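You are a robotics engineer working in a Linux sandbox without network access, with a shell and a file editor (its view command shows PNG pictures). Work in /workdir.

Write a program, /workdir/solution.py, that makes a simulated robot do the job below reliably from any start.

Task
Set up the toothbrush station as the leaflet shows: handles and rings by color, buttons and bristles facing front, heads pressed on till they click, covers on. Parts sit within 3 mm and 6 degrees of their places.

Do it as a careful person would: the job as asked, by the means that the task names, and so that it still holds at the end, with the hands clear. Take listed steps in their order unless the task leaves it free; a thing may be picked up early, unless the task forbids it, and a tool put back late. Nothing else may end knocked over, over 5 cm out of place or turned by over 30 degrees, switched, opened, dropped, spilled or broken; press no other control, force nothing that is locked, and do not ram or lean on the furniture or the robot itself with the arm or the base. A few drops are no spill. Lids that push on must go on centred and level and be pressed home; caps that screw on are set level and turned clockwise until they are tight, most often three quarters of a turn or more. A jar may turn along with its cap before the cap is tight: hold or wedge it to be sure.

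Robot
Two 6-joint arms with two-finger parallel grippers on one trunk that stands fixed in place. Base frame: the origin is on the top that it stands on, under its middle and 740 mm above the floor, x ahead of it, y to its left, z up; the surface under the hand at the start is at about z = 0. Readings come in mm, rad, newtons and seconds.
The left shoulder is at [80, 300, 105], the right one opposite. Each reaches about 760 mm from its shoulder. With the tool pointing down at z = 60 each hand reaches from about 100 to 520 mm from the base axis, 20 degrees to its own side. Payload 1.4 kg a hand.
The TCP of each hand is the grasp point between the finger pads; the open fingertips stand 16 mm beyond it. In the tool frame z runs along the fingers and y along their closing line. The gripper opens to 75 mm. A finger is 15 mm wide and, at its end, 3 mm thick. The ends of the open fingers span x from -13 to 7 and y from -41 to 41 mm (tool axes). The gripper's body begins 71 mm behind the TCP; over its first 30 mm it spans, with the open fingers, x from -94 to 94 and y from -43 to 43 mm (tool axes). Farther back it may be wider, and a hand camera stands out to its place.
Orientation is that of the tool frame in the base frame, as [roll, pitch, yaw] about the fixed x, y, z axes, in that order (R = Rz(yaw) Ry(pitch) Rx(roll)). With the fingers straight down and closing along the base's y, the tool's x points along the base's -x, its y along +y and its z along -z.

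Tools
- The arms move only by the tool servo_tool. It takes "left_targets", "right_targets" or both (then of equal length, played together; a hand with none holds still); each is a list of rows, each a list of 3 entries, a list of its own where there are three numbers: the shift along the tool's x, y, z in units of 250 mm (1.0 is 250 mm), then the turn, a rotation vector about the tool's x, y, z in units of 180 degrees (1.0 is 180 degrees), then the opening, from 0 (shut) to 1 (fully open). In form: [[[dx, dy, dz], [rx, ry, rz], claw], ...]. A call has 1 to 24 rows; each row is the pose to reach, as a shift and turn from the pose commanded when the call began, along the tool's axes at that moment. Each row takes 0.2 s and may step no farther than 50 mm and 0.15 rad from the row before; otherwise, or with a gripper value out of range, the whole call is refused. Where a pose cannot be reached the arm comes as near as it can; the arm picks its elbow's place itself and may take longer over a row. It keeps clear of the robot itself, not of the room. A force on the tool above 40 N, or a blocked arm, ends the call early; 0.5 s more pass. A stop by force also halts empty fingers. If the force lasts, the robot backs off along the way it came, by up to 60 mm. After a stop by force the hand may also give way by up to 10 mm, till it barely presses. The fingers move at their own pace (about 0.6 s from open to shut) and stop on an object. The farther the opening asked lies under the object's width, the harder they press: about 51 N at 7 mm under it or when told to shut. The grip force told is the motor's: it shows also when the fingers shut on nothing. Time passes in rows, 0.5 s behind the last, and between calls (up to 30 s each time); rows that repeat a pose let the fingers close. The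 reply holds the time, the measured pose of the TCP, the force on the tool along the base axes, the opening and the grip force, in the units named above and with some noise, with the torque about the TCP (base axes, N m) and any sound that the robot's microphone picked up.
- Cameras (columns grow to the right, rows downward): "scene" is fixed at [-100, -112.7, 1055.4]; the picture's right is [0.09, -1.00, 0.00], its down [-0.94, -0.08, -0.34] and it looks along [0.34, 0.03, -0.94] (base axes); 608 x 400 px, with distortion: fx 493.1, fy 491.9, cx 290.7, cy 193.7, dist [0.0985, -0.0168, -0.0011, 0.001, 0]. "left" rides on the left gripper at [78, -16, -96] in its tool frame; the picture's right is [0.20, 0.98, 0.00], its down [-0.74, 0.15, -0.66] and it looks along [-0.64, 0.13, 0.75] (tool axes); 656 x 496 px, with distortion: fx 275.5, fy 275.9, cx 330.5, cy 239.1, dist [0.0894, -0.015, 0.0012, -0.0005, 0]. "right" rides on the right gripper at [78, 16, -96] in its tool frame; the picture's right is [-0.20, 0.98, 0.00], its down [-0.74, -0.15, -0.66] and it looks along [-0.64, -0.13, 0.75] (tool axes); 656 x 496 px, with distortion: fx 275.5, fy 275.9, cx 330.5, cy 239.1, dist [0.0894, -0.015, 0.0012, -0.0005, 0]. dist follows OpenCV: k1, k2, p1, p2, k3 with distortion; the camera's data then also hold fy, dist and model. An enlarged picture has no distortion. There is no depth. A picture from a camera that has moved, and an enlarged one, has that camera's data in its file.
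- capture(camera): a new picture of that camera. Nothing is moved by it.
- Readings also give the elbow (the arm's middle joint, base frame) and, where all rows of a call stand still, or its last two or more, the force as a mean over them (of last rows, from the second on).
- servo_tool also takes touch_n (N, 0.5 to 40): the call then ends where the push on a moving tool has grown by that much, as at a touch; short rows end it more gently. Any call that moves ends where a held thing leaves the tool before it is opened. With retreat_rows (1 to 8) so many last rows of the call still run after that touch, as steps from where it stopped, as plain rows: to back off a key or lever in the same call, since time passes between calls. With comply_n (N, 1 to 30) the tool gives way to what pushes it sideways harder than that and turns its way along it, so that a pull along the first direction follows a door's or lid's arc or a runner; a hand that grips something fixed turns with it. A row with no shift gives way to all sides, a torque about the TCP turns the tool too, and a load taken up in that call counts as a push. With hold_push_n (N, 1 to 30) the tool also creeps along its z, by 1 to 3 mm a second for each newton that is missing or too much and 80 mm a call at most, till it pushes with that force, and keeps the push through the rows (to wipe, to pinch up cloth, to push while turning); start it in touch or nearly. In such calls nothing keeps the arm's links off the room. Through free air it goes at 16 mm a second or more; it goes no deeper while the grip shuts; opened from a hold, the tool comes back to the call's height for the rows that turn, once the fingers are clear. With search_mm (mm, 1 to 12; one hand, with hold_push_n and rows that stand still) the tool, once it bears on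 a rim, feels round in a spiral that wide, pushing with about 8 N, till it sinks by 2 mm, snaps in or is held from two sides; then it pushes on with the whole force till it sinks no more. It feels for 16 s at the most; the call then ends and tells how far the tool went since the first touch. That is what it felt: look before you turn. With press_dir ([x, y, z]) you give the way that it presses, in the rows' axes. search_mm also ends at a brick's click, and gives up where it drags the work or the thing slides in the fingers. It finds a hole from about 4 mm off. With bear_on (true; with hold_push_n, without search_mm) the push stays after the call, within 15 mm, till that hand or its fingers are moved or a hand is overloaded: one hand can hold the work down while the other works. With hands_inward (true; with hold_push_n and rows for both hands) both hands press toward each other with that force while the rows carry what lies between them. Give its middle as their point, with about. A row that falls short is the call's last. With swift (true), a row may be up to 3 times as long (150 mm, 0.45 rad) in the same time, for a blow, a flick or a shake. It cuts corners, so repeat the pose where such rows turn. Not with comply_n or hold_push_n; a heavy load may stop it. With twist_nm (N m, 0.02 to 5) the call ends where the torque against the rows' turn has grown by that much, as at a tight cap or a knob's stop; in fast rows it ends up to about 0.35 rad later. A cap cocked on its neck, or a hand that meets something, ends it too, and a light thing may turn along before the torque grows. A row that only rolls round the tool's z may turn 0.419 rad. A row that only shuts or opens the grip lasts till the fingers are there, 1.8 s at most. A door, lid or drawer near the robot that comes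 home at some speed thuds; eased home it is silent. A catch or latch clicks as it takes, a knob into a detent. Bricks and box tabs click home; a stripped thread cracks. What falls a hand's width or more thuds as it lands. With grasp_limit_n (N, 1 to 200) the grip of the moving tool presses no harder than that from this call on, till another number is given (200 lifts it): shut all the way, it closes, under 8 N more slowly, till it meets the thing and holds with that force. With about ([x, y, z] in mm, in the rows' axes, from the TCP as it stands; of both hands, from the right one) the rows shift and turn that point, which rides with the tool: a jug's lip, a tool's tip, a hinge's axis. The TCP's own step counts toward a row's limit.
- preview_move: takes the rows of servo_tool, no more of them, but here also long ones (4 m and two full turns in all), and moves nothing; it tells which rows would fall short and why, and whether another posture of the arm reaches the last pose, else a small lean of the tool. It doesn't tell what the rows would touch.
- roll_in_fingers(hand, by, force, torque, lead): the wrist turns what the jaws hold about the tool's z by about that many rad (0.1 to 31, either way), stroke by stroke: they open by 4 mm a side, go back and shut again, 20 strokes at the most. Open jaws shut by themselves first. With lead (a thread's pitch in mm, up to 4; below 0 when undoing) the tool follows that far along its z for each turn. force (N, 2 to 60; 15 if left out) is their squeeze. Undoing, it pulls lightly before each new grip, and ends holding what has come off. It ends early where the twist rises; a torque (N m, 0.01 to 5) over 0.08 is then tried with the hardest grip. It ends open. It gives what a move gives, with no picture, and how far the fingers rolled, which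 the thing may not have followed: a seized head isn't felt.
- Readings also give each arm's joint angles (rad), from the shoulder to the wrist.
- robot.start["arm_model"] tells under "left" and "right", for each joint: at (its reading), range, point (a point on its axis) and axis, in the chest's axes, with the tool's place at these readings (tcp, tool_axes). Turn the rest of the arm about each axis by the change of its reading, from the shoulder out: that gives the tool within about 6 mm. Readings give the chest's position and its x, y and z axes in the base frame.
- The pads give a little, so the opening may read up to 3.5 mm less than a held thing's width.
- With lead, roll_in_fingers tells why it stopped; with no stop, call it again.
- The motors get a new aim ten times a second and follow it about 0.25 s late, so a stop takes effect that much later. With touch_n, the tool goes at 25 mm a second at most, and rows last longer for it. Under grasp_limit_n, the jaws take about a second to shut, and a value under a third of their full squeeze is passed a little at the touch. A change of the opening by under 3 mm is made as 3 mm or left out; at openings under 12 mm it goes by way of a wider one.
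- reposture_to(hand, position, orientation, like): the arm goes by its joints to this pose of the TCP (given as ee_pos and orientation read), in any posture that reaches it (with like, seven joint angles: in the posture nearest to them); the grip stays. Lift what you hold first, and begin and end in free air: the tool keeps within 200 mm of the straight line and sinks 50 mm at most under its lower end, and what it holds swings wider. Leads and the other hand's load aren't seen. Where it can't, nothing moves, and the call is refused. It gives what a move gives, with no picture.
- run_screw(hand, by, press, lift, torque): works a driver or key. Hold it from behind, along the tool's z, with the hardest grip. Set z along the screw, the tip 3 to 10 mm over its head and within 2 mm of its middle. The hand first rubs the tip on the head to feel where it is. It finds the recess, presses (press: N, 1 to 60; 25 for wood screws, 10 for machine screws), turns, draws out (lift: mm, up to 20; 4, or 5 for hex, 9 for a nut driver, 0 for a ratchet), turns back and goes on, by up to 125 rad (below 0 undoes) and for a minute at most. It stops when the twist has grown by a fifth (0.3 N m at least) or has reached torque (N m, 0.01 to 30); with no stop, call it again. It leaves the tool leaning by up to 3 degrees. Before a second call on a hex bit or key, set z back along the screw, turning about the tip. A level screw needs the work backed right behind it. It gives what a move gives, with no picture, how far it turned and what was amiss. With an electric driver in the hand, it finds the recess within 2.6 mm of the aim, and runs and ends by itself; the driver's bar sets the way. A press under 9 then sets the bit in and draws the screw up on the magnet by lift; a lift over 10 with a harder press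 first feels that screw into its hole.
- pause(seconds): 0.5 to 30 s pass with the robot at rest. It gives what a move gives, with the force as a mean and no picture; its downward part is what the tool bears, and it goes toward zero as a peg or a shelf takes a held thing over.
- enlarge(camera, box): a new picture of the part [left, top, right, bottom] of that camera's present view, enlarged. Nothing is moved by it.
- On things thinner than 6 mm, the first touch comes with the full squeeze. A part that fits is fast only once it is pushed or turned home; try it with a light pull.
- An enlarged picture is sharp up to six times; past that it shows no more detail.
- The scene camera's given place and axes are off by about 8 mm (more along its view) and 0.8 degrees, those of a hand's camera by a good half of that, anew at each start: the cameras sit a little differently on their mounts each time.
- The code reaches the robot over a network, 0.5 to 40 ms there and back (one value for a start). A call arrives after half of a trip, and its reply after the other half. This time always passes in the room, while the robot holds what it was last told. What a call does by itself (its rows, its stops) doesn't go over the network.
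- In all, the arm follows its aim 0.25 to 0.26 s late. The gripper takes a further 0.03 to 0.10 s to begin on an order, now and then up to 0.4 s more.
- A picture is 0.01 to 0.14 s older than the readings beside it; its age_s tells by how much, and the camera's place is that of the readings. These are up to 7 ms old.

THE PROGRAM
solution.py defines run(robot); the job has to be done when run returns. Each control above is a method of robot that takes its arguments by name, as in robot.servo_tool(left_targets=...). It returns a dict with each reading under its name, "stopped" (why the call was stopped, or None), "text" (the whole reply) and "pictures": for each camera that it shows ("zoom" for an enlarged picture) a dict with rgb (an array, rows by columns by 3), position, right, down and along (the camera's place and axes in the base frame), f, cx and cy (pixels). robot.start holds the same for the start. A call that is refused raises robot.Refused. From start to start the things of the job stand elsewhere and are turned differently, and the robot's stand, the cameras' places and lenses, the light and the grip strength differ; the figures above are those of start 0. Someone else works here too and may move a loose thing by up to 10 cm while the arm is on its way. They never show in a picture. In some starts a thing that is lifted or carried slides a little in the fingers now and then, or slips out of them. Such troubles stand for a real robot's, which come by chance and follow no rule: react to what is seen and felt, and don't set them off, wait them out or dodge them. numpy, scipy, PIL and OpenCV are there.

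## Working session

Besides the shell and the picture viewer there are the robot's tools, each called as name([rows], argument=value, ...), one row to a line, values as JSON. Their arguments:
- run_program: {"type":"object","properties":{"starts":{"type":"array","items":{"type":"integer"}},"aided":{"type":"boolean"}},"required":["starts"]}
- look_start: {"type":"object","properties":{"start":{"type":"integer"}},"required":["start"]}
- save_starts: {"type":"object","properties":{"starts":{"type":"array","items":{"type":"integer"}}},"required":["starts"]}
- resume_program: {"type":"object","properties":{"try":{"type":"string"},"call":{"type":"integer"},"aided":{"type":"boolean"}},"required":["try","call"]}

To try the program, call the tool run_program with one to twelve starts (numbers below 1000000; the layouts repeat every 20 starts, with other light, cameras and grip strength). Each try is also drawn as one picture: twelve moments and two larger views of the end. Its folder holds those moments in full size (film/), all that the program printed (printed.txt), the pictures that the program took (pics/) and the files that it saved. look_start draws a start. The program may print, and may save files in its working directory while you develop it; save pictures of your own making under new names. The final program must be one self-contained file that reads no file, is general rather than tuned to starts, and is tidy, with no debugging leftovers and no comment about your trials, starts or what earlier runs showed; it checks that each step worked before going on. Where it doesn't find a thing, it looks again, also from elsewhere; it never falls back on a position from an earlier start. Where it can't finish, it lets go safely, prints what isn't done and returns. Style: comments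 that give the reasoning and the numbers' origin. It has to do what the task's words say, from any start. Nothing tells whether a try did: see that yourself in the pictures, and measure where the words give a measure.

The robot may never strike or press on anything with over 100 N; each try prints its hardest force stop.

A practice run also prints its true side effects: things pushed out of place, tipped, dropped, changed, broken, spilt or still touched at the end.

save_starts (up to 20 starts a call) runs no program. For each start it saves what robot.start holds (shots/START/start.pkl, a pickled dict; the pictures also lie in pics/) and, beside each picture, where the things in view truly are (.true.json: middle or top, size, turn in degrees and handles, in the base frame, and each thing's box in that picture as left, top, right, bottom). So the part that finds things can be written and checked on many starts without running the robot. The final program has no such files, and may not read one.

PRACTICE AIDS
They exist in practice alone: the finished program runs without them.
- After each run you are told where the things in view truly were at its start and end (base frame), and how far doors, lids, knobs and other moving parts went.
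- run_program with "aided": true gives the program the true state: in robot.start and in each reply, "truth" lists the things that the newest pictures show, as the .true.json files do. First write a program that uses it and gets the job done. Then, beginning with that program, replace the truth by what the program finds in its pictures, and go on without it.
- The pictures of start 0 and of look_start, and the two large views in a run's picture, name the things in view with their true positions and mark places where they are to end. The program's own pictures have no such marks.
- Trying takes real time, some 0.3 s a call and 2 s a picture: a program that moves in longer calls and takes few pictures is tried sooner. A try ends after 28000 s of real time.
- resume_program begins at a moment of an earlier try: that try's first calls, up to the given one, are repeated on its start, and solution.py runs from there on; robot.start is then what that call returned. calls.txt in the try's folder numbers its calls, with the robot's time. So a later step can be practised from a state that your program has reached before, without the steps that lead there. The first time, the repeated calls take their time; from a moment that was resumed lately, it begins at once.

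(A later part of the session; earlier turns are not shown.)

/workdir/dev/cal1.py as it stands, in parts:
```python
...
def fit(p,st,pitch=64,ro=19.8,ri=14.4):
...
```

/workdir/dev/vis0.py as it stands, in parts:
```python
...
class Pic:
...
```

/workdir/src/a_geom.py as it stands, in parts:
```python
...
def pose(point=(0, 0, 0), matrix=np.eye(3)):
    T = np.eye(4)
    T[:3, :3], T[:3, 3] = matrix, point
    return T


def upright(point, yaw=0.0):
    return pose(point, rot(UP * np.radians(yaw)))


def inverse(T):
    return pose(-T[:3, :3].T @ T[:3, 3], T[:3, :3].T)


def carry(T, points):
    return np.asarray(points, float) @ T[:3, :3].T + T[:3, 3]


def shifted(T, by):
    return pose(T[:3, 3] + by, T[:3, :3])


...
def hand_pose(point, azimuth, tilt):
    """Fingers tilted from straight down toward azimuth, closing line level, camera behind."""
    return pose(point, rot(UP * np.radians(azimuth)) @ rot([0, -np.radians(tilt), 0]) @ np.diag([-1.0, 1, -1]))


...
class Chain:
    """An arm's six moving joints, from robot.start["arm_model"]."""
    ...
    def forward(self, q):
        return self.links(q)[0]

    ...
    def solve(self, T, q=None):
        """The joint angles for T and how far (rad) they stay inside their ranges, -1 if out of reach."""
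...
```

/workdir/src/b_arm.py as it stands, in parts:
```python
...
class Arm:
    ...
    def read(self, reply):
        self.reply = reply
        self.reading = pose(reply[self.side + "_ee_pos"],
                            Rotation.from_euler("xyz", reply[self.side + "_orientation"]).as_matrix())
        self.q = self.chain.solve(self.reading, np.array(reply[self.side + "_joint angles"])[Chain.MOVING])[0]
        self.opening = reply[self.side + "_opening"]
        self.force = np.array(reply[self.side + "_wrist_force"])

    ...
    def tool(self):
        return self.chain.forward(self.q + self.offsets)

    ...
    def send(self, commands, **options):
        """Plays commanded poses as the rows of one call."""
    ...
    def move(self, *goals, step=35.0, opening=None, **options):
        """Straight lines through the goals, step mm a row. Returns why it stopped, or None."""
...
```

```bash
cd /workdir && cat solution.py && cat dev/vis0.py dev/cal1.py dev/cal2.py dev/mont.py
```

```text
import sys,time,pickle; sys.path.insert(0,'/workdir/dev')
for f in ('a_geom','b_arm'): exec(open(f'/workdir/src/{f}.py').read())
from lib0 import project
def run(robot):
    L=Arm(robot,'left'); R=Arm(robot,'right'); rng=np.random.default_rng(1); data=[]
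    st=robot.start['truth'][0]; S=upright(st['centre'],st['yaw']); g=carry(S,[32,38,18])
    L.move(hand_pose(L.tool[:3,3]+[0,0,70],0,18)); R.move(hand_pose([250,-380,170],-20,10))
    T=hand_pose(g+[0,0,50],-70,25)
    L.move(hand_pose([330,100,210],-40,25),shifted(T,[0,0,80]),T)
    pic=robot.capture(camera='left')['pictures']['left']; u=project(pic,g)
    box=[int(u[0]-110),int(u[1]-83),int(u[0]+110),int(u[1]+83)]
    def rec(kind,T,shoot=True):
        data.append((kind,T,L.tool,L.q,L.chain.solve(L.command,L.q)[0],robot.enlarge(camera='left',box=box)['pictures']['zoom'] if shoot else None))
    rec('first',T)
    for i in range(7):
        T1=shifted(T,np.r_[rng.uniform(-5,5,2),0])
        L.move(shifted(T1,[0,0,12]),step=10); rec('up',shifted(T1,[0,0,12]),False)
        L.move(T1,step=4); rec('down',T1)
        L.move(T1,step=4); rec('again',T1,False)
        T1=shifted(T1,np.r_[rng.uniform(-2,2,2),-1])
        L.move(T1,step=4); rec('corr',T1)
        L.move(T1,step=4); rec('again',T1)
        T1=shifted(T1,[0,0,-4]); L.move(T1,step=2); rec('sink',T1)
        T1=shifted(T1,[0,0,-4]); L.move(T1,step=2); rec('sink',T1)
    pickle.dump((robot.start,data),open('data.pkl','wb'))
import numpy as np, cv2
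from scipy.spatial.transform import Rotation as Rot
from scipy.optimize import least_squares
np.set_printoptions(precision=2,suppress=True,linewidth=200)
class Pic:
    def __init__(s,d):
        s.rgb=np.asarray(d['rgb']); s.img=s.rgb.astype(np.float32)
        s.pos=np.array(d['position'],float); s.R=Rot.from_matrix(np.array([d['right'],d['down'],d['along']]).T).as_matrix()
        s.f=np.array([d['f'],d.get('fy',d['f'])]); s.c=np.array([d['cx'],d['cy']]); s.k=d.get('dist')
        s.H,s.W=s.rgb.shape[:2]
    def pix(s,c):
        x=c[...,0]/c[...,2]; y=c[...,1]/c[...,2]; k=s.k
        if k is not None:
            r2=np.minimum(x*x+y*y,3); g=1+k[0]*r2+k[1]*r2*r2
            x,y=x*g+2*k[2]*x*y+k[3]*(r2+2*x*x),y*g+k[2]*(r2+2*y*y)+2*k[3]*x*y
        return np.stack([x,y],-1)*s.f+s.c
    def project(s,P): return s.pix((np.asarray(P,float)-s.pos)@s.R)
    def ray(s,u):
        u=np.asarray(u,float); c=np.concatenate([(u-s.c)/s.f,np.ones(u.shape[:-1]+(1,))],-1)
        if s.k is not None:
            for _ in range(12): c[...,:2]+=(u-s.pix(c))/s.f*0.8
        return c@s.R.T
    def onz(s,u,z):
        d=s.ray(u); return s.pos+d*((z-s.pos[2])/d[...,2])[...,None]
    def sample(s,u,img=None):
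        return cv2.remap(s.img if img is None else img,u[...,0].astype(np.float32),u[...,1].astype(np.float32),cv2.INTER_LINEAR,borderMode=cv2.BORDER_REPLICATE)
HUE={'blue':(205,245),'pink':(320,360),'green':(90,160),'orange':(10,35)}
def masks(p):
    hsv=cv2.cvtColor(cv2.GaussianBlur(p.img,(0,0),0.8)/255,cv2.COLOR_RGB2HSV); h,s,v=hsv[...,0],hsv[...,1],hsv[...,2]
    smin={'blue':.45,'pink':.18,'green':.3,'orange':.5}
    return {k:((h>a)&(h<b)&(s>smin[k])&(v>.12)).astype(np.uint8) for k,(a,b) in HUE.items()}
import sys,pickle; sys.path.insert(0,'dev')
from vis0 import *
COL=['blue','pink','green','orange']
th=np.linspace(0,2*np.pi,40,endpoint=False); U=np.stack([np.cos(th),np.sin(th),0*th],1)
def ringpts(pitch,r): return np.array([[(i-1.5)*pitch,0,0]+r*U for i in range(4)])
def edges(p,R,t,pitch,ro,ri,L):
    # R,t: station->camera
    out=[]
    for r,sg in ((ro,1),(ri,-1)):
        X=ringpts(pitch,r); u=p.pix(X@R.T+t); tg=np.roll(u,-1,1)-np.roll(u,1,1); n=np.stack([tg[...,1],-tg[...,0]],-1); n/=np.linalg.norm(n,axis=-1,keepdims=True)
        n*=np.sign(((u-u.mean(1,keepdims=True))*n).sum(-1))[...,None]*sg
        mid=p.pix(ringpts(pitch,(ro+ri)/2)@R.T+t); 
        s=np.arange(-L,L+.01,.25); 
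        for i in range(4):
            col=np.median(p.sample(mid[i][None])[0],0); ch=col-col.mean(); ch/=np.linalg.norm(ch)
            pr=p.sample(u[i][:,None]+s[None,:,None]*n[i][:,None])
            sc=(pr@ch) if sg<0 else -np.linalg.norm(pr-col,axis=-1)
            g=cv2.GaussianBlur(-np.gradient(sc,axis=1),(9,1),2,sigmaY=0.01); j=g.argmax(1)
            w=np.maximum(g-0.5*g.max(1,keepdims=True),0); off=(w*s).sum(1)/(w.sum(1)+1e-9)
            for k in range(len(th)):
                if 1<j[k]<len(s)-2 and g[k,j[k]]>2: out.append((i,k,sg,*(u[i,k]+off[k]*n[i,k]),*n[i,k]))
    return np.array(out)
def ringlike(p,q):
    if len(q)<6 or p.ray(q[:,0])[:,2].max()>-.05: return False
    _,(a,b),_=cv2.fitEllipse(p.onz(cv2.convexHull(q)[:,0],36)[:,:2].astype(np.float32)) if len(cv2.convexHull(q))>5 else (0,(0,0),0)
    return 28<a and b<55
def fit(p,st,pitch=64,ro=19.8,ri=14.4):
    a=np.radians(st['yaw']); Rs=Rot.from_euler('z',a).as_matrix(); g=np.array(st['centre'])+Rs@[0,38,18]
    m=masks(p); pred=p.project(g+np.array([[(i-1.5)*pitch,0,0] for i in range(4)])@Rs.T); obs=[]
    for i,c in enumerate(COL):
        cs,_=cv2.findContours(m[c],cv2.RETR_EXTERNAL,cv2.CHAIN_APPROX_NONE); cs=[q for q in cs if cv2.contourArea(q)>60 and ringlike(p,q)]
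        if not cs: return None
        q=min(cs,key=lambda q:np.linalg.norm(q[:,0].mean(0)-pred[i])); obs.append(cv2.convexHull(q)[:,0].astype(float))
    R0=p.R.T@Rs; t0=p.R.T@(g-p.pos)
    def pose(x): return R0@Rot.from_rotvec(x[:3]/100).as_matrix(), t0+x[3:6]
    def res(x):
        R,t=pose(x); r=[]
        for i in range(4):
            d=p.ray(obs[i])@p.R@R; o=-R.T@t; P=o+d*(-o[2]/d[:,2:]); r.append(np.linalg.norm(P[:,:2]-[(i-1.5)*pitch,0],axis=1)-ro)
        return np.r_[np.concatenate(r),x*0.02]
    x=least_squares(res,np.zeros(6),loss='soft_l1').x
    for L in (3,2):
        E=edges(p,*pose(x),pitch,ro,ri,L)
        if len(E)<150: return None
        x=least_squares(lambda x:eres(p,E,*pose(x),pitch,ro,ri),x,loss='cauchy',f_scale=.3).x
    r=eres(p,E,*pose(x),pitch,ro,ri)
    return pose(x),E,np.median(np.abs(r))
def eres(p,E,R,t,pitch,ro,ri):
    X=U[E[:,1].astype(int)]*np.where(E[:,2]>0,ro,ri)[:,None]; X[:,0]+=(E[:,0]-1.5)*pitch
    return ((p.pix(X@R.T+t)-E[:,3:5])*E[:,5:7]).sum(1)
if __name__=='__main__':
  allr={}
  for s in (14,3,4):
    start,data=pickle.load(open(f'runs/006_start{s}/data.pkl','rb')); st=start['truth'][0]; fits=[]
    for rd,pic,_ in data[1:]:
        p=Pic(pic); f=fit(p,st)
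        if f is not None and f[2]<.5: fits.append((rd,p,f))
    def res(y):
        out=[]
        for i,(rd,p,((R,t),E,_)) in enumerate(fits[:12]):
            x=y[2+6*i:8+6*i]; out.append(eres(p,E,R@Rot.from_rotvec(x[:3]/100).as_matrix(),t+x[3:],64,y[0],y[1]))
        return np.concatenate(out)
    y=least_squares(res,np.r_[19.8,14.4,np.zeros(72)],loss='cauchy',f_scale=.3)
    print(s,len(fits),y.x[:2],np.median(np.abs(y.fun)))
    ro,ri=y.x[:2]; out=[]
    for rd,p,_ in fits:
        f=fit(p,st,64,ro,ri)
        if f and f[2]<.3: out.append((rd,p.pos,p.R,f[0],f[2]))
    allr[s]=(start,out); print(len(out))
  pickle.dump(allr,open('dev/cal1.pkl','wb'))
import sys,pickle; sys.path.insert(0,'dev')
from vis0 import *
from kin import *
allr=pickle.load(open('dev/cal1.pkl','rb'))
for s,(start,out) in allr.items():
    if len(out)<15: continue
    _,data=pickle.load(open(f'runs/006_start{s}/data.pkl','rb')); clocks=[d[0]['clock'] for d in data]
    st=start['truth'][0]; ch=Chain(start['arm_model']['left']); rows=[]
    for rd,pos,Rc,(R,t),e in out:
        Rtool=Rot.from_euler('xyz',rd['left_orientation']).as_matrix(); p=np.array(rd['left_ee_pos'])
        q=np.array(rd['left_joint angles'])[ch.idx]; q,_,_=ch.ik(p,Rtool,q); _,_,J,P=ch.fk(q,True)
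        k=clocks.index(rd['clock']); sg=np.sign(q-np.array(data[k-1][0]['left_joint angles'])[ch.idx])
        com=p+Rtool@[-35,0,-110]; grav=np.array([np.cross(com-P[i],[0,0,-1])@J[3:,i] for i in range(6)])/100
        rows.append((q,sg,grav,Rtool.T@(pos-p),Rtool.T@Rc,R,t))
    def model(x,use,row):
        q,sg,grav,cp,cR,R,t=row
        dq=np.radians(x[:6]+use[0]*x[15:21]*sg+use[1]*x[21:27]*grav+use[2]*x[27:33]*(q-ch.at)+use[3]*(x[33:39]*np.sin(3*q)+x[39:45]*np.cos(3*q)))
        p,Rt=ch.fk(q+dq); C=p+Rt@(cp+x[6:9]); Rc=Rt@cR@Rot.from_rotvec(np.radians(x[9:12])).as_matrix()
        Rs=Rot.from_euler('z',st['yaw']+x[14],degrees=True).as_matrix(); g=np.array(st['centre'])+[x[12],x[13],0]+Rs@[0,38,18]
        return Rc@t+C-g, np.degrees(Rot.from_matrix(Rc@R@Rs.T).as_rotvec())
    for use in ((0,0,0,0),(1,0,0,0),(0,1,0,0),(0,0,1,0),(1,1,1,0),(1,1,1,1)):
        def res(x):
            r=[np.r_[a,b*2] for a,b in (model(x,use,r) for r in rows)]
            return np.r_[np.concatenate(r),x[:6]/4,x[6:9]/6,x[9:12]/.8,x[12:15]/.6,x[15:]/3]
        o=least_squares(res,np.zeros(45)); r=o.fun[:6*len(rows)].reshape(-1,6)
        print(s,use,'rms mm',r[:,:3].std(0),'deg',r[:,3:].std(0)/2)
        if use in((0,0,0,0),(1,1,1,0)): print('    off',o.x[:6],'cam',o.x[6:12],'back',o.x[15:21],'grav',o.x[21:27],'gain',o.x[27:33])
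#!/usr/bin/env python3
# usage: mont.py run cols scale n1 n2 ...  -> v/a.png
import sys,glob
from PIL import Image, ImageDraw
run=sorted(glob.glob(f'/workdir/runs/{sys.argv[1]}*'))[-1]; cols=int(sys.argv[2]); sc=float(sys.argv[3])
fs=[]
al=sorted(glob.glob(run+'/pics/*.png'),key=lambda f:int(f.split('/')[-1].split('_')[0]))
for a in sys.argv[4:]:
    if '-' in a:
        lo,hi=map(int,a.split('-')); fs+=[f for f in al if lo<=int(f.split('/')[-1].split('_')[0])<=hi]
    else: fs+=[f for f in al if int(f.split('/')[-1].split('_')[0])==int(a)]
ims=[Image.open(f) for f in fs]; w=int(max(i.width for i in ims)*sc); h=int(max(i.height for i in ims)*sc)
W=Image.new('RGB',(w*cols,h*((len(ims)+cols-1)//cols)))
for i,(f,im) in enumerate(zip(fs,ims)):
    im=im.resize((int(im.width*sc),int(im.height*sc)),Image.LANCZOS); ImageDraw.Draw(im).text((3,3),f.split('/')[-1],fill=(255,255,0))
    W.paste(im,((i%cols)*w,(i//cols)*h))
W.save('/workdir/v/a.png'); print(W.size,len(ims))
```

View /workdir/start0/pics/000_scene.png

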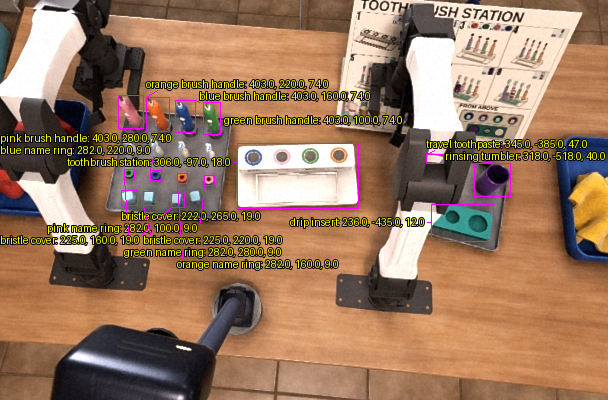

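```bash
cd /workdir && cat dev/t.py; ls runs/007_start14/pics | head -60; ls runs/007_start14; ls shots/14; python -c "
import json;d=json.load(open('shots/14/pics/000_scene.true.json'));print(json.dumps(d)[:2500])"
```

```text
import sys,pickle; sys.path.insert(0,'dev')
from vis0 import *
exec(open('src/a_geom.py').read())
for s in (14,3):
    start,data=pickle.load(open(f'runs/008_start{s}/data.pkl','rb')); prev=None; K={}; dev=[]
    for kind,T,tool,q,qc,pic in data:
        F=rot(UP*np.radians(-70)); e=F.T@(tool[:3,3]-T[:3,3]); K.setdefault(kind,[]).append(e)
        if pic is None: continue
        p=Pic(pic); m=masks(p)['green']; cs,_=cv2.findContours(m,cv2.RETR_EXTERNAL,cv2.CHAIN_APPROX_NONE); c=max(cs,key=cv2.contourArea)[:,0]
        def res(x):
            P=p.onz(c,36+x[2]); return np.linalg.norm(P[:,:2]-x[:2],axis=1)-19.9
        P=p.onz(c,36); x=least_squares(res,np.r_[P[:,:2].mean(0),0],loss='soft_l1',f_scale=.2).x
        x=F.T@x
        if prev is not None: dev.append((kind,x-prev))
        prev=x
    for k,v in K.items(): print(s,k,'reading err mean',np.mean(v,0),'rms',np.sqrt(np.mean(np.square(v),0)))
    for k in K:
        d=[x for kk,x in dev if kk==k]
        if d: print('   hidden change',k,'rms',np.sqrt(np.mean(np.square(d),0)),'max',np.abs(d).max(0))
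    if s==14:
      for i in range(1,15): print(data[i][0],((data[i][3]-data[i-1][3])*1000).round(1),'lead',((data[i][4]-data[i][3])*1000).round(0),'err',((data[i][3]-Chain(start['arm_model']['left'],np.array(start['chest position'])).solve(data[i][1])[0])*1000).round(1))
000_left.json
000_left.png
000_right.json
000_right.png
000_scene.json
000_scene.png
097_right.json
097_right.png
098_zoom.json
098_zoom.png
099_zoom.json
099_zoom.png
100_zoom.json
100_zoom.png
101_zoom.json
101_zoom.png
103_right.json
103_right.png
104_zoom.json
104_zoom.png
105_zoom.json
105_zoom.png
111_left.json
111_left.png
112_zoom.json
112_zoom.png
113_zoom.json
113_zoom.png
114_zoom.json
114_zoom.png
115_zoom.json
115_zoom.png
116_zoom.json
116_zoom.png
calls.txt
data.pkl
film
film.png
pics
printed.txt
solution.py
pics
start.pkl
{"time_s": 0.0, "things": [{"name": "toothbrush station", "centre": [312.0, -68.0, 18.0], "size": [270.0, 140.0, 36.0], "yaw": 9.0, "tilt": 0, "foot_top_z": [0.0, 36.0], "box": [224, 149, 313, 249]}, {"name": "drip insert", "centre": [239.0, -430.0, 12.0], "size": [175.0, 59.0, 16.0], "yaw": -89.0, "tilt": 0, "foot_top_z": [4.0, 20.0], "box": [347, 268, 436, 339]}, {"name": "rinsing tumbler", "centre": [337.0, -494.0, 40.0], "size": [48.0, 48.0, 72.0], "yaw": -89.0, "tilt": 0, "foot_top_z": [4.0, 76.0], "box": [428, 259, 461, 297]}, {"name": "travel toothpaste", "centre": [334.0, -358.0, 47.0], "size": [39.0, 28.0, 86.0], "yaw": -89.0, "tilt": 0, "foot_top_z": [4.0, 90.0], "box": [376, 228, 397, 260]}, {"name": "floss pot", "centre": [336.0, -424.0, 21.0], "size": [38.0, 38.0, 34.0], "yaw": -89.0, "tilt": 0, "foot_top_z": [4.0, 38.0], "box": [400, 254, 422, 278]}, {"name": "blue brush handle", "centre": [403.0, 160.0, 74.0], "size": [26.0, 26.0, 139.0], "yaw": -90.0, "tilt":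 0, "foot_top_z": [4.0, 143.0], "box": [224, 98, 237, 138]}, {"name": "blue name ring", "centre": [282.0, 220.0, 9.0], "size": [22.0, 21.0, 9.0], "yaw": -90.0, "tilt": 0, "foot_top_z": [4.0, 13.0], "box": [181, 149, 190, 157]}, {"name": "bristle cover", "centre": [225.0, 280.0, 19.0], "size": [20.0, 23.0, 30.0], "yaw": -90.0, "tilt": 0, "foot_top_z": [4.0, 34.0], "box": [147, 145, 158, 160]}, {"name": "pink brush handle", "centre": [403.0, 280.0, 74.0], "size": [26.0, 26.0, 139.0], "yaw": -90.0, "tilt": 0, "foot_top_z": [4.0, 143.0], "box": [191, 81, 205, 119]}, {"name": "pink name ring", "centre": [282.0, 100.0, 9.0], "size": [22.0, 21.0, 9.0], "yaw": -90.0, "tilt": 0, "foot_top_z": [4.0, 13.0], "box": [214, 170, 223, 178]}, {"name": "bristle cover", "centre": [225.0, 220.0, 19.0], "size": [20.0, 23.0, 30.0], "yaw": -90.0, "tilt": 0, "foot_top_z": [4.0, 34.0], "box": [162, 155, 174, 170]}, {"name": "green brush handle", "centre": [403.0, 100.0, 74.0], "size": [26.0, 26.0, 139.0], "yaw": -90.0, "tilt": 0, "foot_top_z": [4.0, 143.0], "box": [242, 108, 254, 147]}, {"name": "green name ring", "centre": [282.0, 280.0, 9.0], "size": [22.0, 21.0, 9.0], "yaw": -90.0, "tilt": 0, "foot_top_z": [4.0, 13.0], "box": [165, 140, 174, 147]}, {"name": "bristle cover", "centre": [225.0, 160.0, 19.0], "size": [20.0, 23.0, 30.0], "yaw": -90.0, "tilt": 0, "foot_top_z": [4.0, 34.0], "box": [179, 166, 191, 180]}, {"name": "orange brush handle", "centre": [403.0, 220.0, 74.0], "size": [26.0, 26.0, 139.0], "ya
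```

```bash
cd /workdir && ls v; python dev/mont.py 007_start14 4 0.6 97-116
```

```text
a.png
b.png
scenes0.png
scenes12.png
scenes16.png
scenes4.png
scenes8.png
(1572, 1204) 14
```

View /workdir/v/a.png

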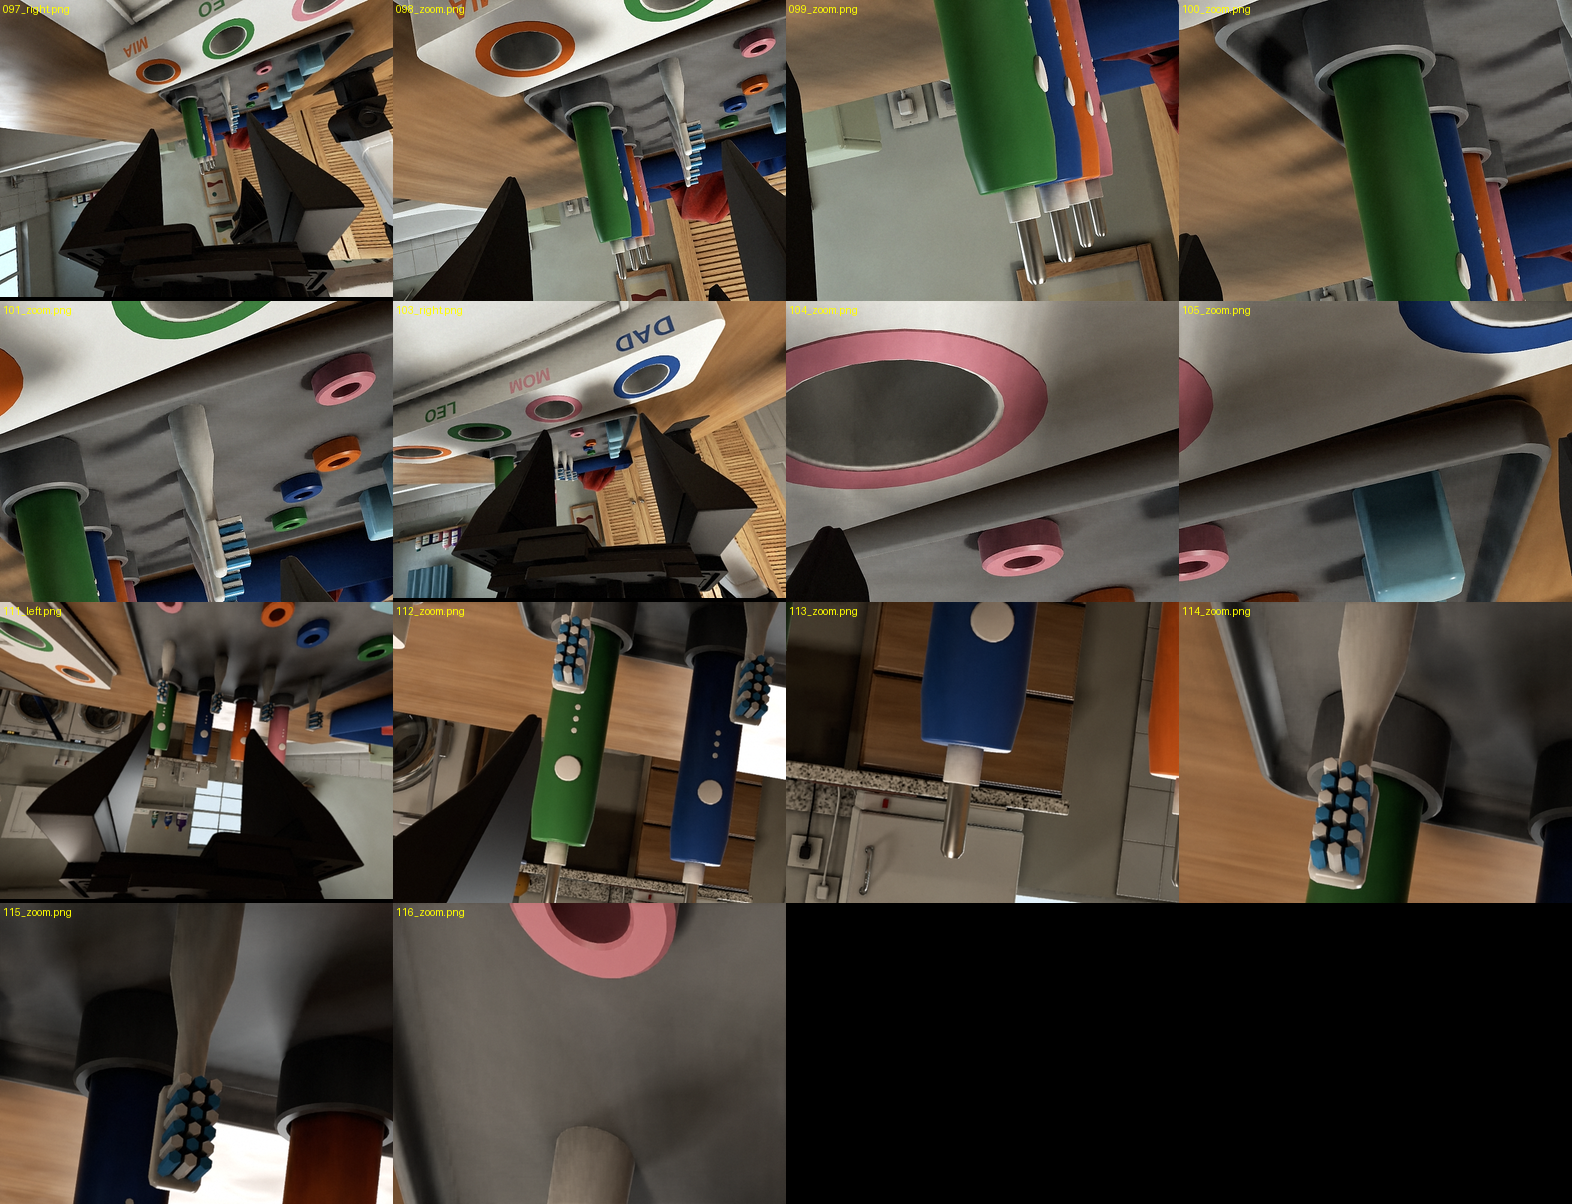

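```bash
cd /workdir && cat > solution.py <<'EOF'
import sys,time,pickle; sys.path.insert(0,'/workdir/dev')
for f in ('a_geom','b_arm'): exec(open(f'/workdir/src/{f}.py').read())
def run(robot):
    L=Arm(robot,'left'); R=Arm(robot,'right'); data=[]
    st=robot.start['truth'][0]; S=upright(st['centre'],st['yaw']); g=carry(S,[0,38,18])
    L.move(hand_pose(L.tool[:3,3]+[0,0,70],0,18)); R.move(hand_pose([250,-380,170],-20,10))
    T=hand_pose(g+[0,0,125],-75,20)
    L.move(hand_pose([330,100,210],-40,25),shifted(T,[0,0,40]),T)
    q0=L.q.copy(); amp=np.array([7,19,19,26,20,15])/1000+0.02
    seq=list(np.linspace(0,1,4))+list(np.linspace(1,-1,41)[1:])+list(np.linspace(-1,1,41)[1:])
    for i,s in enumerate(seq):
        qc=q0+s*amp
        L.send([L.chain.forward(qc)]*2)
        pic=robot.capture(camera='left')['pictures']['left'] if i%2==1 else None
        data.append((qc,L.q.copy(),L.reply,pic))
    pickle.dump((robot.start,data),open('data.pkl','wb'))
EOF
```

```text
(no output)
```

run_program(starts=[14,3], aided=true)

```text
start 14: the program ran to its end; ended at 85 s after 129 calls; force stops 0; side effects: none; picture: runs/009_start14/film.png
truly, at the start (base frame, mm): toothbrush station middle [312.0, -68.0, 18.0], turned 9.0 degrees; drip insert middle [239.0, -430.0, 12.0], turned -89.0 degrees; rinsing tumbler middle [337.0, -494.0, 40.0], turned -89.0 degrees; travel toothpaste middle [334.0, -358.0, 47.0], turned -89.0 degrees; floss pot middle [336.0, -424.0, 21.0], turned -89.0 degrees; blue brush handle middle [403.0, 160.0, 74.0], turned -90.0 degrees; blue name ring middle [282.0, 220.0, 9.0], turned -90.0 degrees; bristle cover middle [225.0, 280.0, 19.0], turned -90.0 degrees; pink brush handle middle [403.0, 280.0, 74.0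], turned -90.0 degrees; pink name ring middle [282.0, 100.0, 9.0], turned -90.0 degrees; bristle cover middle [225.0, 220.0, 19.0], turned -90.0 degrees; green brush handle middle [403.0, 100.0, 74.0], turned -90.0 degrees; green name ring middle [282.0, 280.0, 9.0], turned -90.0 degrees; bristle cover middle [225.0, 160.0, 19.0], turned -90.0 degrees; orange brush handle middle [403.0, 220.0, 74.0], turned -90.0 degrees; orange name ring middle [270.0, 180.0, 9.0], turned -62.0 degrees
truly, at the end (base frame, mm): toothbrush station middle [312.0, -68.0, 18.0], turned 9.0 degrees; drip insert middle [239.0, -430.0, 12.0], turned -89.0 degrees; rinsing tumbler middle [337.0, -494.0, 40.0], turned -89.0 degrees; travel toothpaste middle [334.0, -358.0, 47.0], turned -89.0 degrees; floss pot middle [336.0, -424.0, 21.0], turned -89.0 degrees; blue brush handle middle [403.0, 160.0, 74.0], turned -90.0 degrees; blue name ring middle [282.0, 220.0, 9.0], turned -90.0 degrees; bristle cover middle [225.0, 280.0, 19.0], turned -90.0 degrees; pink brush handle middle [403.0, 280.0, 74.0], turned -90.0 degrees; pink name ring middle [282.0, 100.0, 9.0], turned -90.0 degrees; bristle cover middle [225.0, 220.0, 19.0], turned -90.0 degrees; green brush handle middle [403.0, 100.0, 74.0], turned -90.0 degrees; green name ring middle [282.0, 280.0, 9.0], turned -90.0 degrees; bristle cover middle [225.0, 160.0, 19.0], turned -90.0 degrees; orange brush handle middle [403.0, 220.0, 74.0], turned -90.0 degrees; orange name ring middle [270.0, 180.0, 9.0], turned -62.0 degrees

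start 3: the program ran to its end; ended at 86 s after 129 calls; force stops 0; side effects: none; picture: runs/009_start3/film.png
truly, at the start (base frame, mm): toothbrush station middle [292.0, -64.0, 18.0], turned 164.0 degrees; drip insert middle [232.0, -452.0, 12.0], turned -95.0 degrees; rinsing tumbler middle [323.0, -526.0, 40.0], turned -95.0 degrees; travel toothpaste middle [335.0, -391.0, 47.0], turned -95.0 degrees; floss pot middle [329.0, -457.0, 21.0], turned -95.0 degrees; blue brush handle middle [403.0, 160.0, 74.0], turned -90.0 degrees; blue name ring middle [282.0, 220.0, 9.0], turned -90.0 degrees; bristle cover middle [227.0, 295.0, 19.0], turned -26.0 degrees; pink brush handle middle [403.0, 280.0, 74.0], turned -90.0 degrees; pink name ring middle [282.0, 100.0, 9.0], turned -90.0 degrees; bristle cover middle [244.0, 213.0, 19.0], turned 129.0 degrees; green brush handle middle [403.0, 100.0, 74.0], turned -90.0 degrees; green name ring middle [270.0, 291.0, 9.0], turned 34.0 degrees; bristle cover middle [225.0, 160.0, 19.0], turned -90.0 degrees; orange brush handle middle [403.0, 220.0, 74.0], turned -90.0 degrees; orange name ring middle [282.0, 160.0, 9.0], turned -90.0 degrees
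truly, at the end (base frame, mm): toothbrush station middle [292.0, -64.0, 18.0], turned 164.0 degrees; drip insert middle [232.0, -452.0, 12.0], turned -95.0 degrees; rinsing tumbler middle [323.0, -526.0, 40.0], turned -95.0 degrees; travel toothpaste middle [335.0, -391.0, 47.0], turned -95.0 degrees; floss pot middle [329.0, -457.0, 21.0], turned -95.0 degrees; blue brush handle middle [403.0, 160.0, 74.0], turned -90.0 degrees; blue name ring middle [282.0, 220.0, 9.0], turned -90.0 degrees; bristle cover middle [227.0, 295.0, 19.0], turned -26.0 degrees; pink brush handle middle [403.0, 280.0, 74.0], turned -90.0 degrees; bristle cover middle [244.0, 213.0, 19.0], turned 129.0 degrees; green brush handle middle [403.0, 100.0, 74.0], turned -90.0 degrees; green name ring middle [270.0, 291.0, 9.0], turned 34.0 degrees; orange brush handle middle [403.0, 220.0, 74.0], turned -90.0 degrees; sonic brush head middle [339.0, 280.0, 37.0], turned -90.0 degrees; sonic brush head middle [339.0, 220.0, 37.0], turned -90.0 degrees; sonic brush head middle [339.0, 160.0, 37.0], turned -90.0 degrees
```

```bash
cd /workdir && python -c "import matplotlib" 2>&1; cat > dev/plot.py <<'EOF'
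import numpy as np, cv2
def panel(series,title='',size=(480,300),dots=True):
    W,H=size; im=np.full((H,W,3),255,np.uint8)
    xs=np.concatenate([s[0] for s in series]); ys=np.concatenate([s[1] for s in series])
    x0,x1,y0,y1=xs.min(),xs.max(),ys.min(),ys.max(); x1+=1e-9;y1+=1e-9
    f=lambda x,y:(int(40+(x-x0)/(x1-x0)*(W-50)),int(H-20-(y-y0)/(y1-y0)*(H-40)))
    for t in np.linspace(0,1,5):
        y=y0+t*(y1-y0); cv2.line(im,f(x0,y),f(x1,y),(220,)*3); cv2.putText(im,'%.1f'%y,(0,f(x0,y)[1]),0,.35,(0,0,0))
        x=x0+t*(x1-x0); cv2.line(im,f(x,y0),f(x,y1),(220,)*3); cv2.putText(im,'%.1f'%x,(f(x,y0)[0]-15,H-5),0,.35,(0,0,0))
    for s,c in zip(series,[(200,0,0),(0,0,220),(0,150,0),(0,150,200),(150,0,150),(0,0,0)]):
        P=[f(x,y) for x,y in zip(*s)]
        for a,b in zip(P,P[1:]): cv2.line(im,a,b,c,1,16)
        if dots:
            for a in P: cv2.circle(im,a,2,c,-1)
    cv2.putText(im,title,(50,14),0,.45,(0,0,0)); return im
def grid(ims,cols,path='/workdir/v/a.png'):
    h=max(i.shape[0] for i in ims); w=max(i.shape[1] for i in ims); out=np.zeros((h*((len(ims)+cols-1)//cols),w*cols,3),np.uint8)
    for k,i in enumerate(ims): out[k//cols*h:k//cols*h+i.shape[0],k%cols*w:k%cols*w+i.shape[1]]=i
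    cv2.imwrite(path,out)
EOF
cat > dev/t.py <<'EOF'
import sys,pickle; sys.path.insert(0,'dev')
from vis0 import *
from plot import *
import cal1
exec(open('src/a_geom.py').read())
ims=[]
for s in (14,3):
    start,data=pickle.load(open(f'runs/009_start{s}/data.pkl','rb')); st=start['truth'][0]
    ch=Chain(start['arm_model']['left'],np.array(start['chest position']))
    qc=np.array([d[0] for d in data]); q=np.array([d[1] for d in data]); hid=[];idx=[]; ref=None
    for i,d in enumerate(data):
        if d[3] is None: continue
        p=Pic(d[3]); f=cal1.fit(p,st,64,19.9,14.5)
        if f is None: continue
        (R,t),E,e=f; C=pose(p.pos,p.R); St=pose(t,R); tool=ch.forward(d[1]); M=inverse(tool)@C
        if ref is None: ref=C@St
        true=ref@inverse(St)@inverse(M); hid.append(ch.solve(true,d[1])[0]); idx.append(i)
    hid=np.array(hid)
    for j in range(6): ims.append(panel([((qc[:,j]-qc[0,j])*1000,(q[:,j]-q[0,j])*1000),((qc[idx,j]-qc[0,j])*1000,(hid[:,j]-q[0,j])*1000)],f'start {s} joint {j+1}'))
grid(ims,3)
EOF
python dev/t.py
```

```text
Traceback (most recent call last):
  File "<string>", line 1, in <module>
    import matplotlib
ModuleNotFoundError: No module named 'matplotlib'Traceback (most recent call last):
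  File "/workdir/dev/t.py", line 19, in <module>
    for j in range(6): ims.append(panel([((qc[:,j]-qc[0,j])*1000,(q[:,j]-q[0,j])*1000),((qc[idx,j]-qc[0,j])*1000,(hid[:,j]-q[0,j])*1000)],f'start {s} joint {j+1}'))
                                                                                                                  ~~~^^^^^
IndexError: too many indices for array: array is 1-dimensional, but 2 were indexed
```

View /workdir/v/a.png

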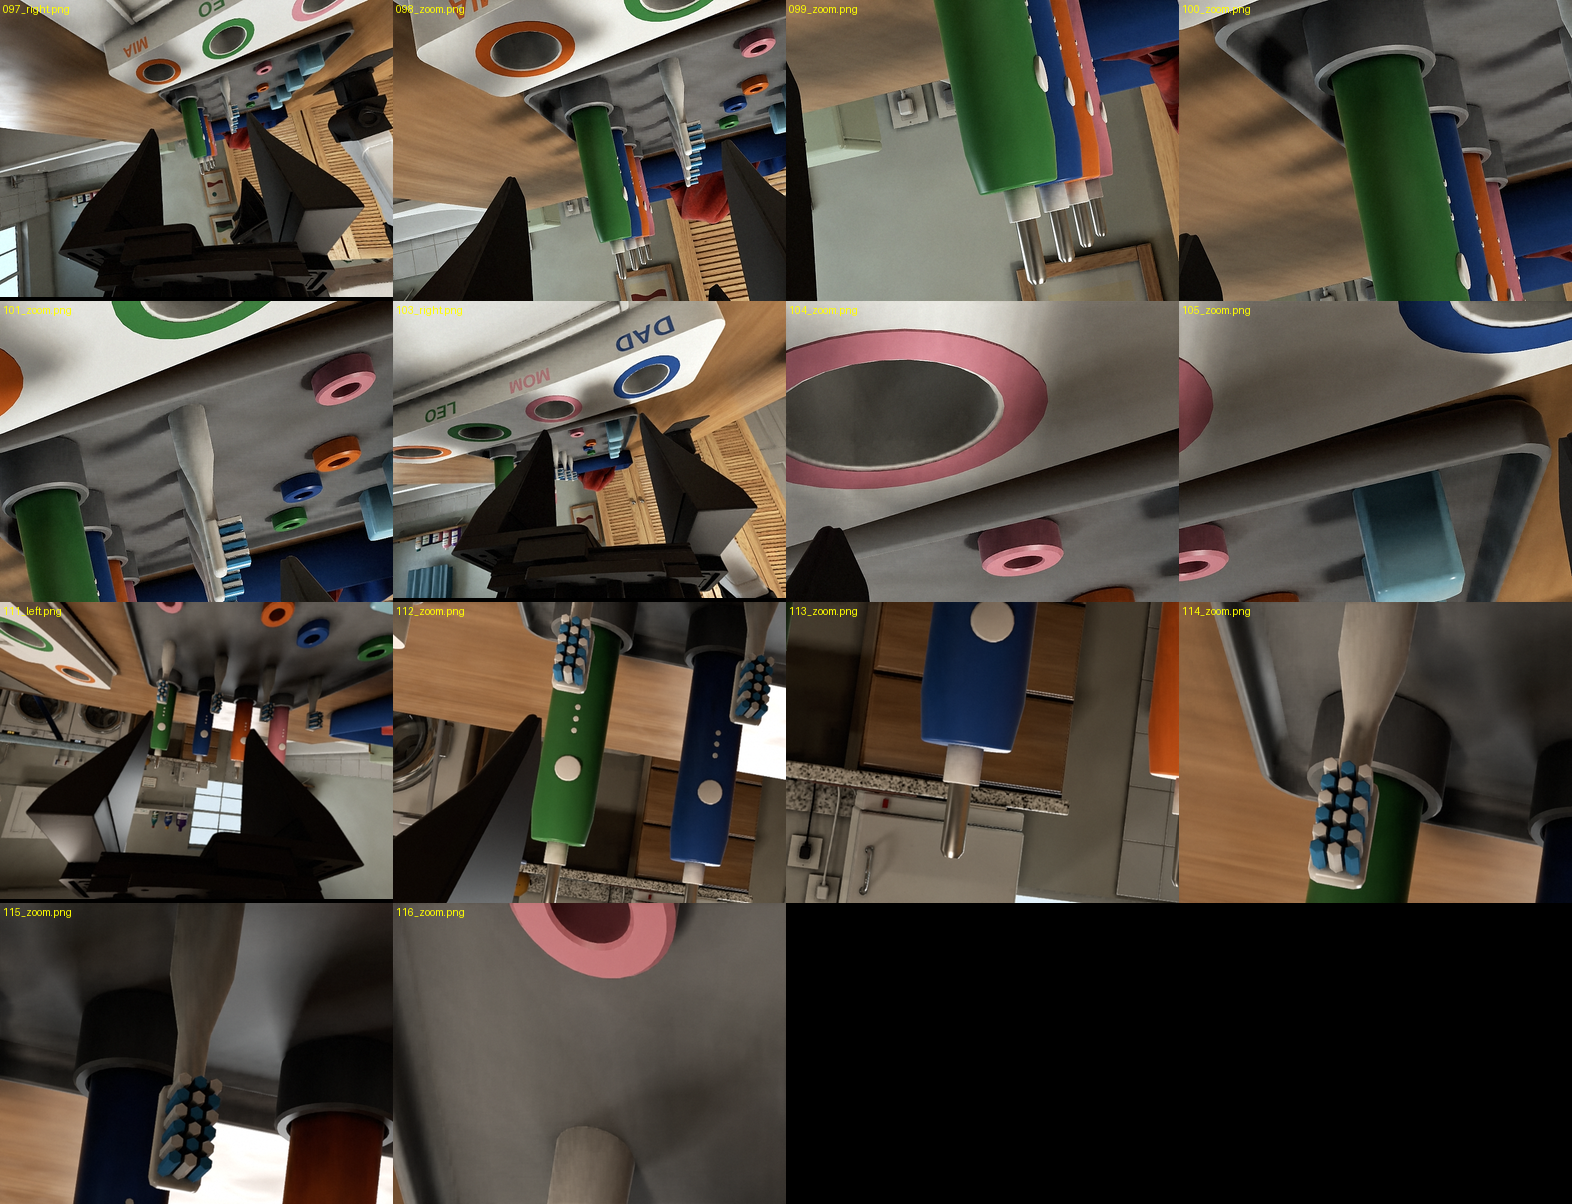

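```bash
cd /workdir && python - <<'EOF'
import sys,pickle; sys.path.insert(0,'dev')
from plot import *
ims=[]
for s in (14,3):
    start,data=pickle.load(open(f'runs/009_start{s}/data.pkl','rb')); ims.append(cv2.resize(data[1][3]['rgb'][...,::-1],(480,360)))
ims.append(ims[0]*0)
for s in (14,3):
    start,data=pickle.load(open(f'runs/009_start{s}/data.pkl','rb'))
    qc=np.array([d[0] for d in data]); q=np.array([d[1] for d in data])
    for j in range(6): ims.append(panel([((qc[:,j]-qc[0,j])*1000,(q[:,j]-q[0,j])*1000)],f'start {s} joint {j+1}',size=(480,360)))
grid([cv2.resize(i,(400,300),interpolation=cv2.INTER_AREA) for i in ims],3)
EOF
```

```text
(no output)
```

View /workdir/v/a.png

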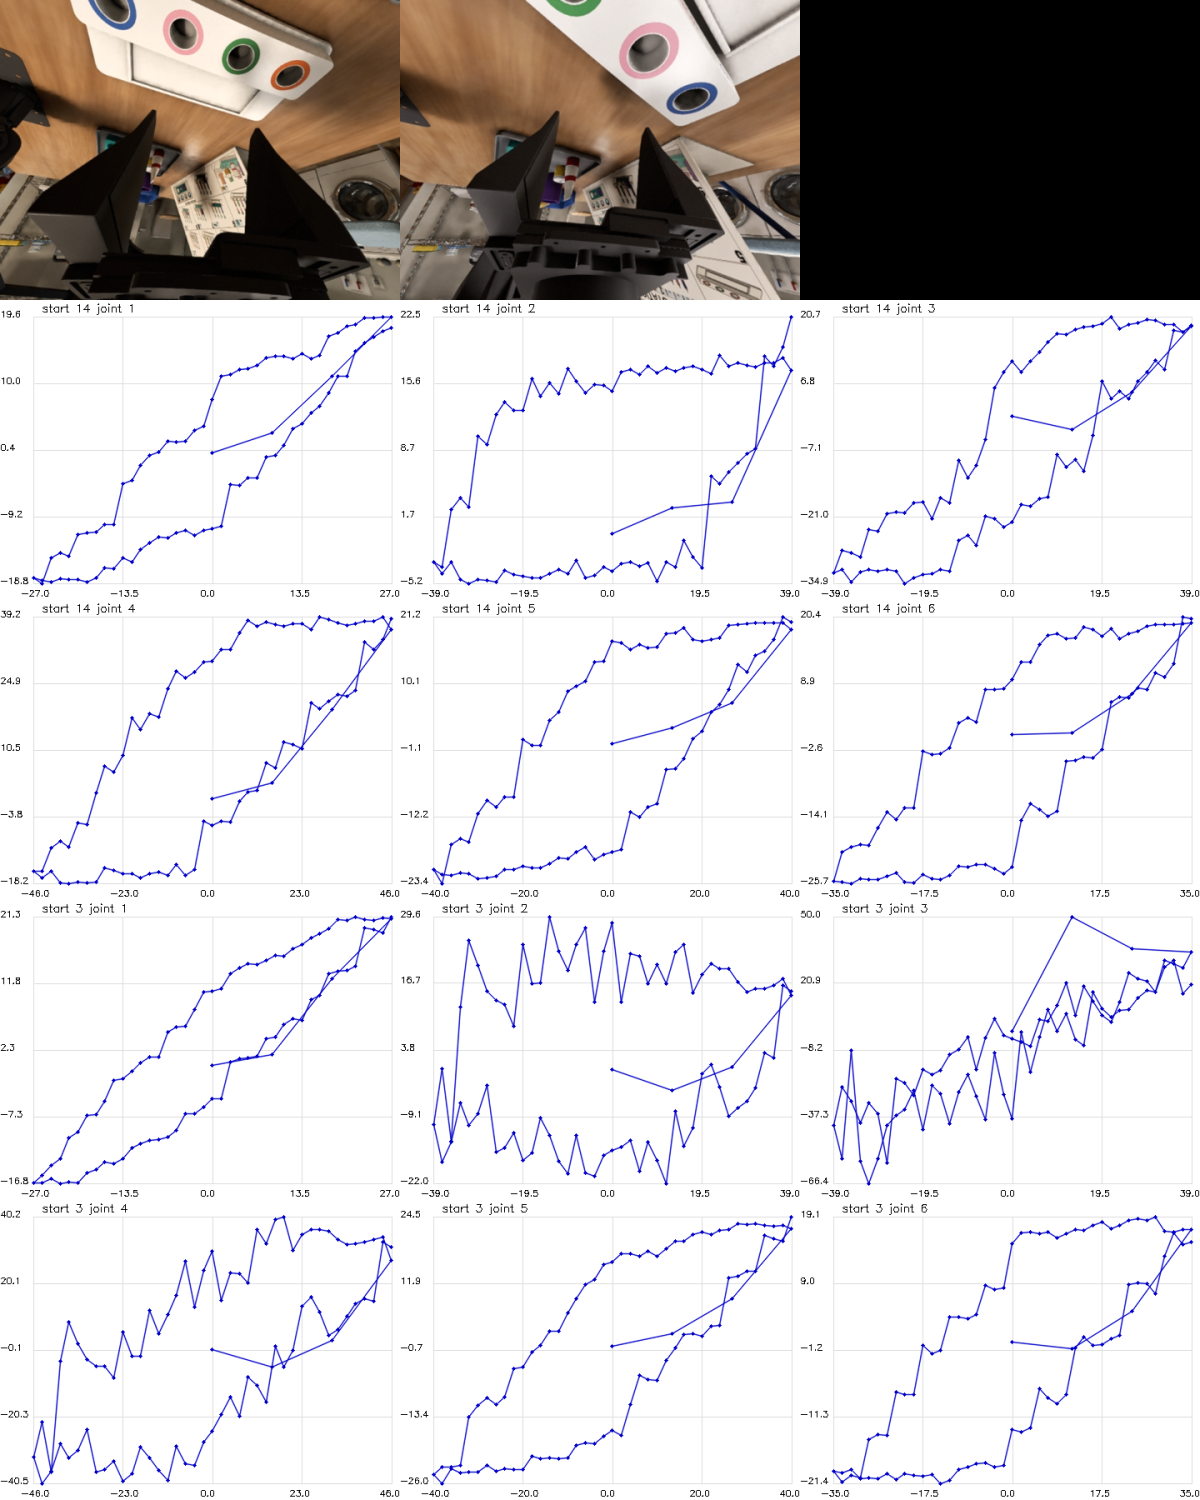

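```bash
cd /workdir && python - <<'EOF'
import sys,pickle; sys.path.insert(0,'dev')
from plot import *
np.set_printoptions(precision=2,suppress=True,linewidth=200)
exec(open('src/a_geom.py').read())
ims=[]
for s in (14,3):
    start,data=pickle.load(open(f'runs/009_start{s}/data.pkl','rb'))
    ch=Chain(start['arm_model']['left'],np.array(start['chest position']))
    qc=np.array([d[0] for d in data]); q=np.array([d[1] for d in data]); qr=np.array([d[2]['left_joint angles'] for d in data])[:,Chain.MOVING]
    print(s,qr[0],(q-qr).mean(0)*1000,(q-qr).std(0)*1000, ch.limits.T)
    e=np.array([ch.forward(a)[:3,3]-d[2]['left_ee_pos'] for a,d in zip(qr,data)]); print(e.mean(0),e.std(0))
    print(data[5][2]['left_joint angles'],data[5][2]['left_ee_pos'],data[5][2]['left_orientation'])
    for j in range(6): ims.append(panel([((qc[:,j]-qc[0,j])*1000,(qr[:,j]-qr[0,j])*1000)],f'start {s} joint {j+1}',size=(400,260)))
grid(ims,3)
EOF
```

```text
14 [ 0.92  0.44  1.16  1.23  1.44 -0.37] [ 0.41  0.49 -1.55  0.94  0.12  0.52] [0.61 1.05 1.43 1.29 0.88 0.79] [[-2.58 -1.54  0.03 -1.54  0.03 -2.06]
 [ 3.02  2.06  3.05  1.54  3.11  2.06]]
[ 0.08  0.17 -0.21] [0.25 0.25 0.34]
[0.939, 0.454, 0.0, 1.185, 1.267, 1.457, -0.354] [293.7, -25.6, 142.0] [-3.119, 0.262, 1.838]
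3 [ 1.06  0.98  0.5   1.32  1.49 -0.24] [-0.3  -1.71  3.74 -1.79 -0.1  -0.42] [0.67 2.67 5.27 3.13 0.94 0.75] [[-2.58 -1.54  0.03 -1.54  0.03 -2.06]
 [ 3.02  2.06  3.05  1.54  3.11  2.06]]
[-0.07 -0.19  0.12] [0.29 0.24 0.36]
[1.086, 0.997, 0.0, 0.532, 1.346, 1.508, -0.22] [295.6, -147.9, 75.1] [-3.14, 0.274, 1.827]
```

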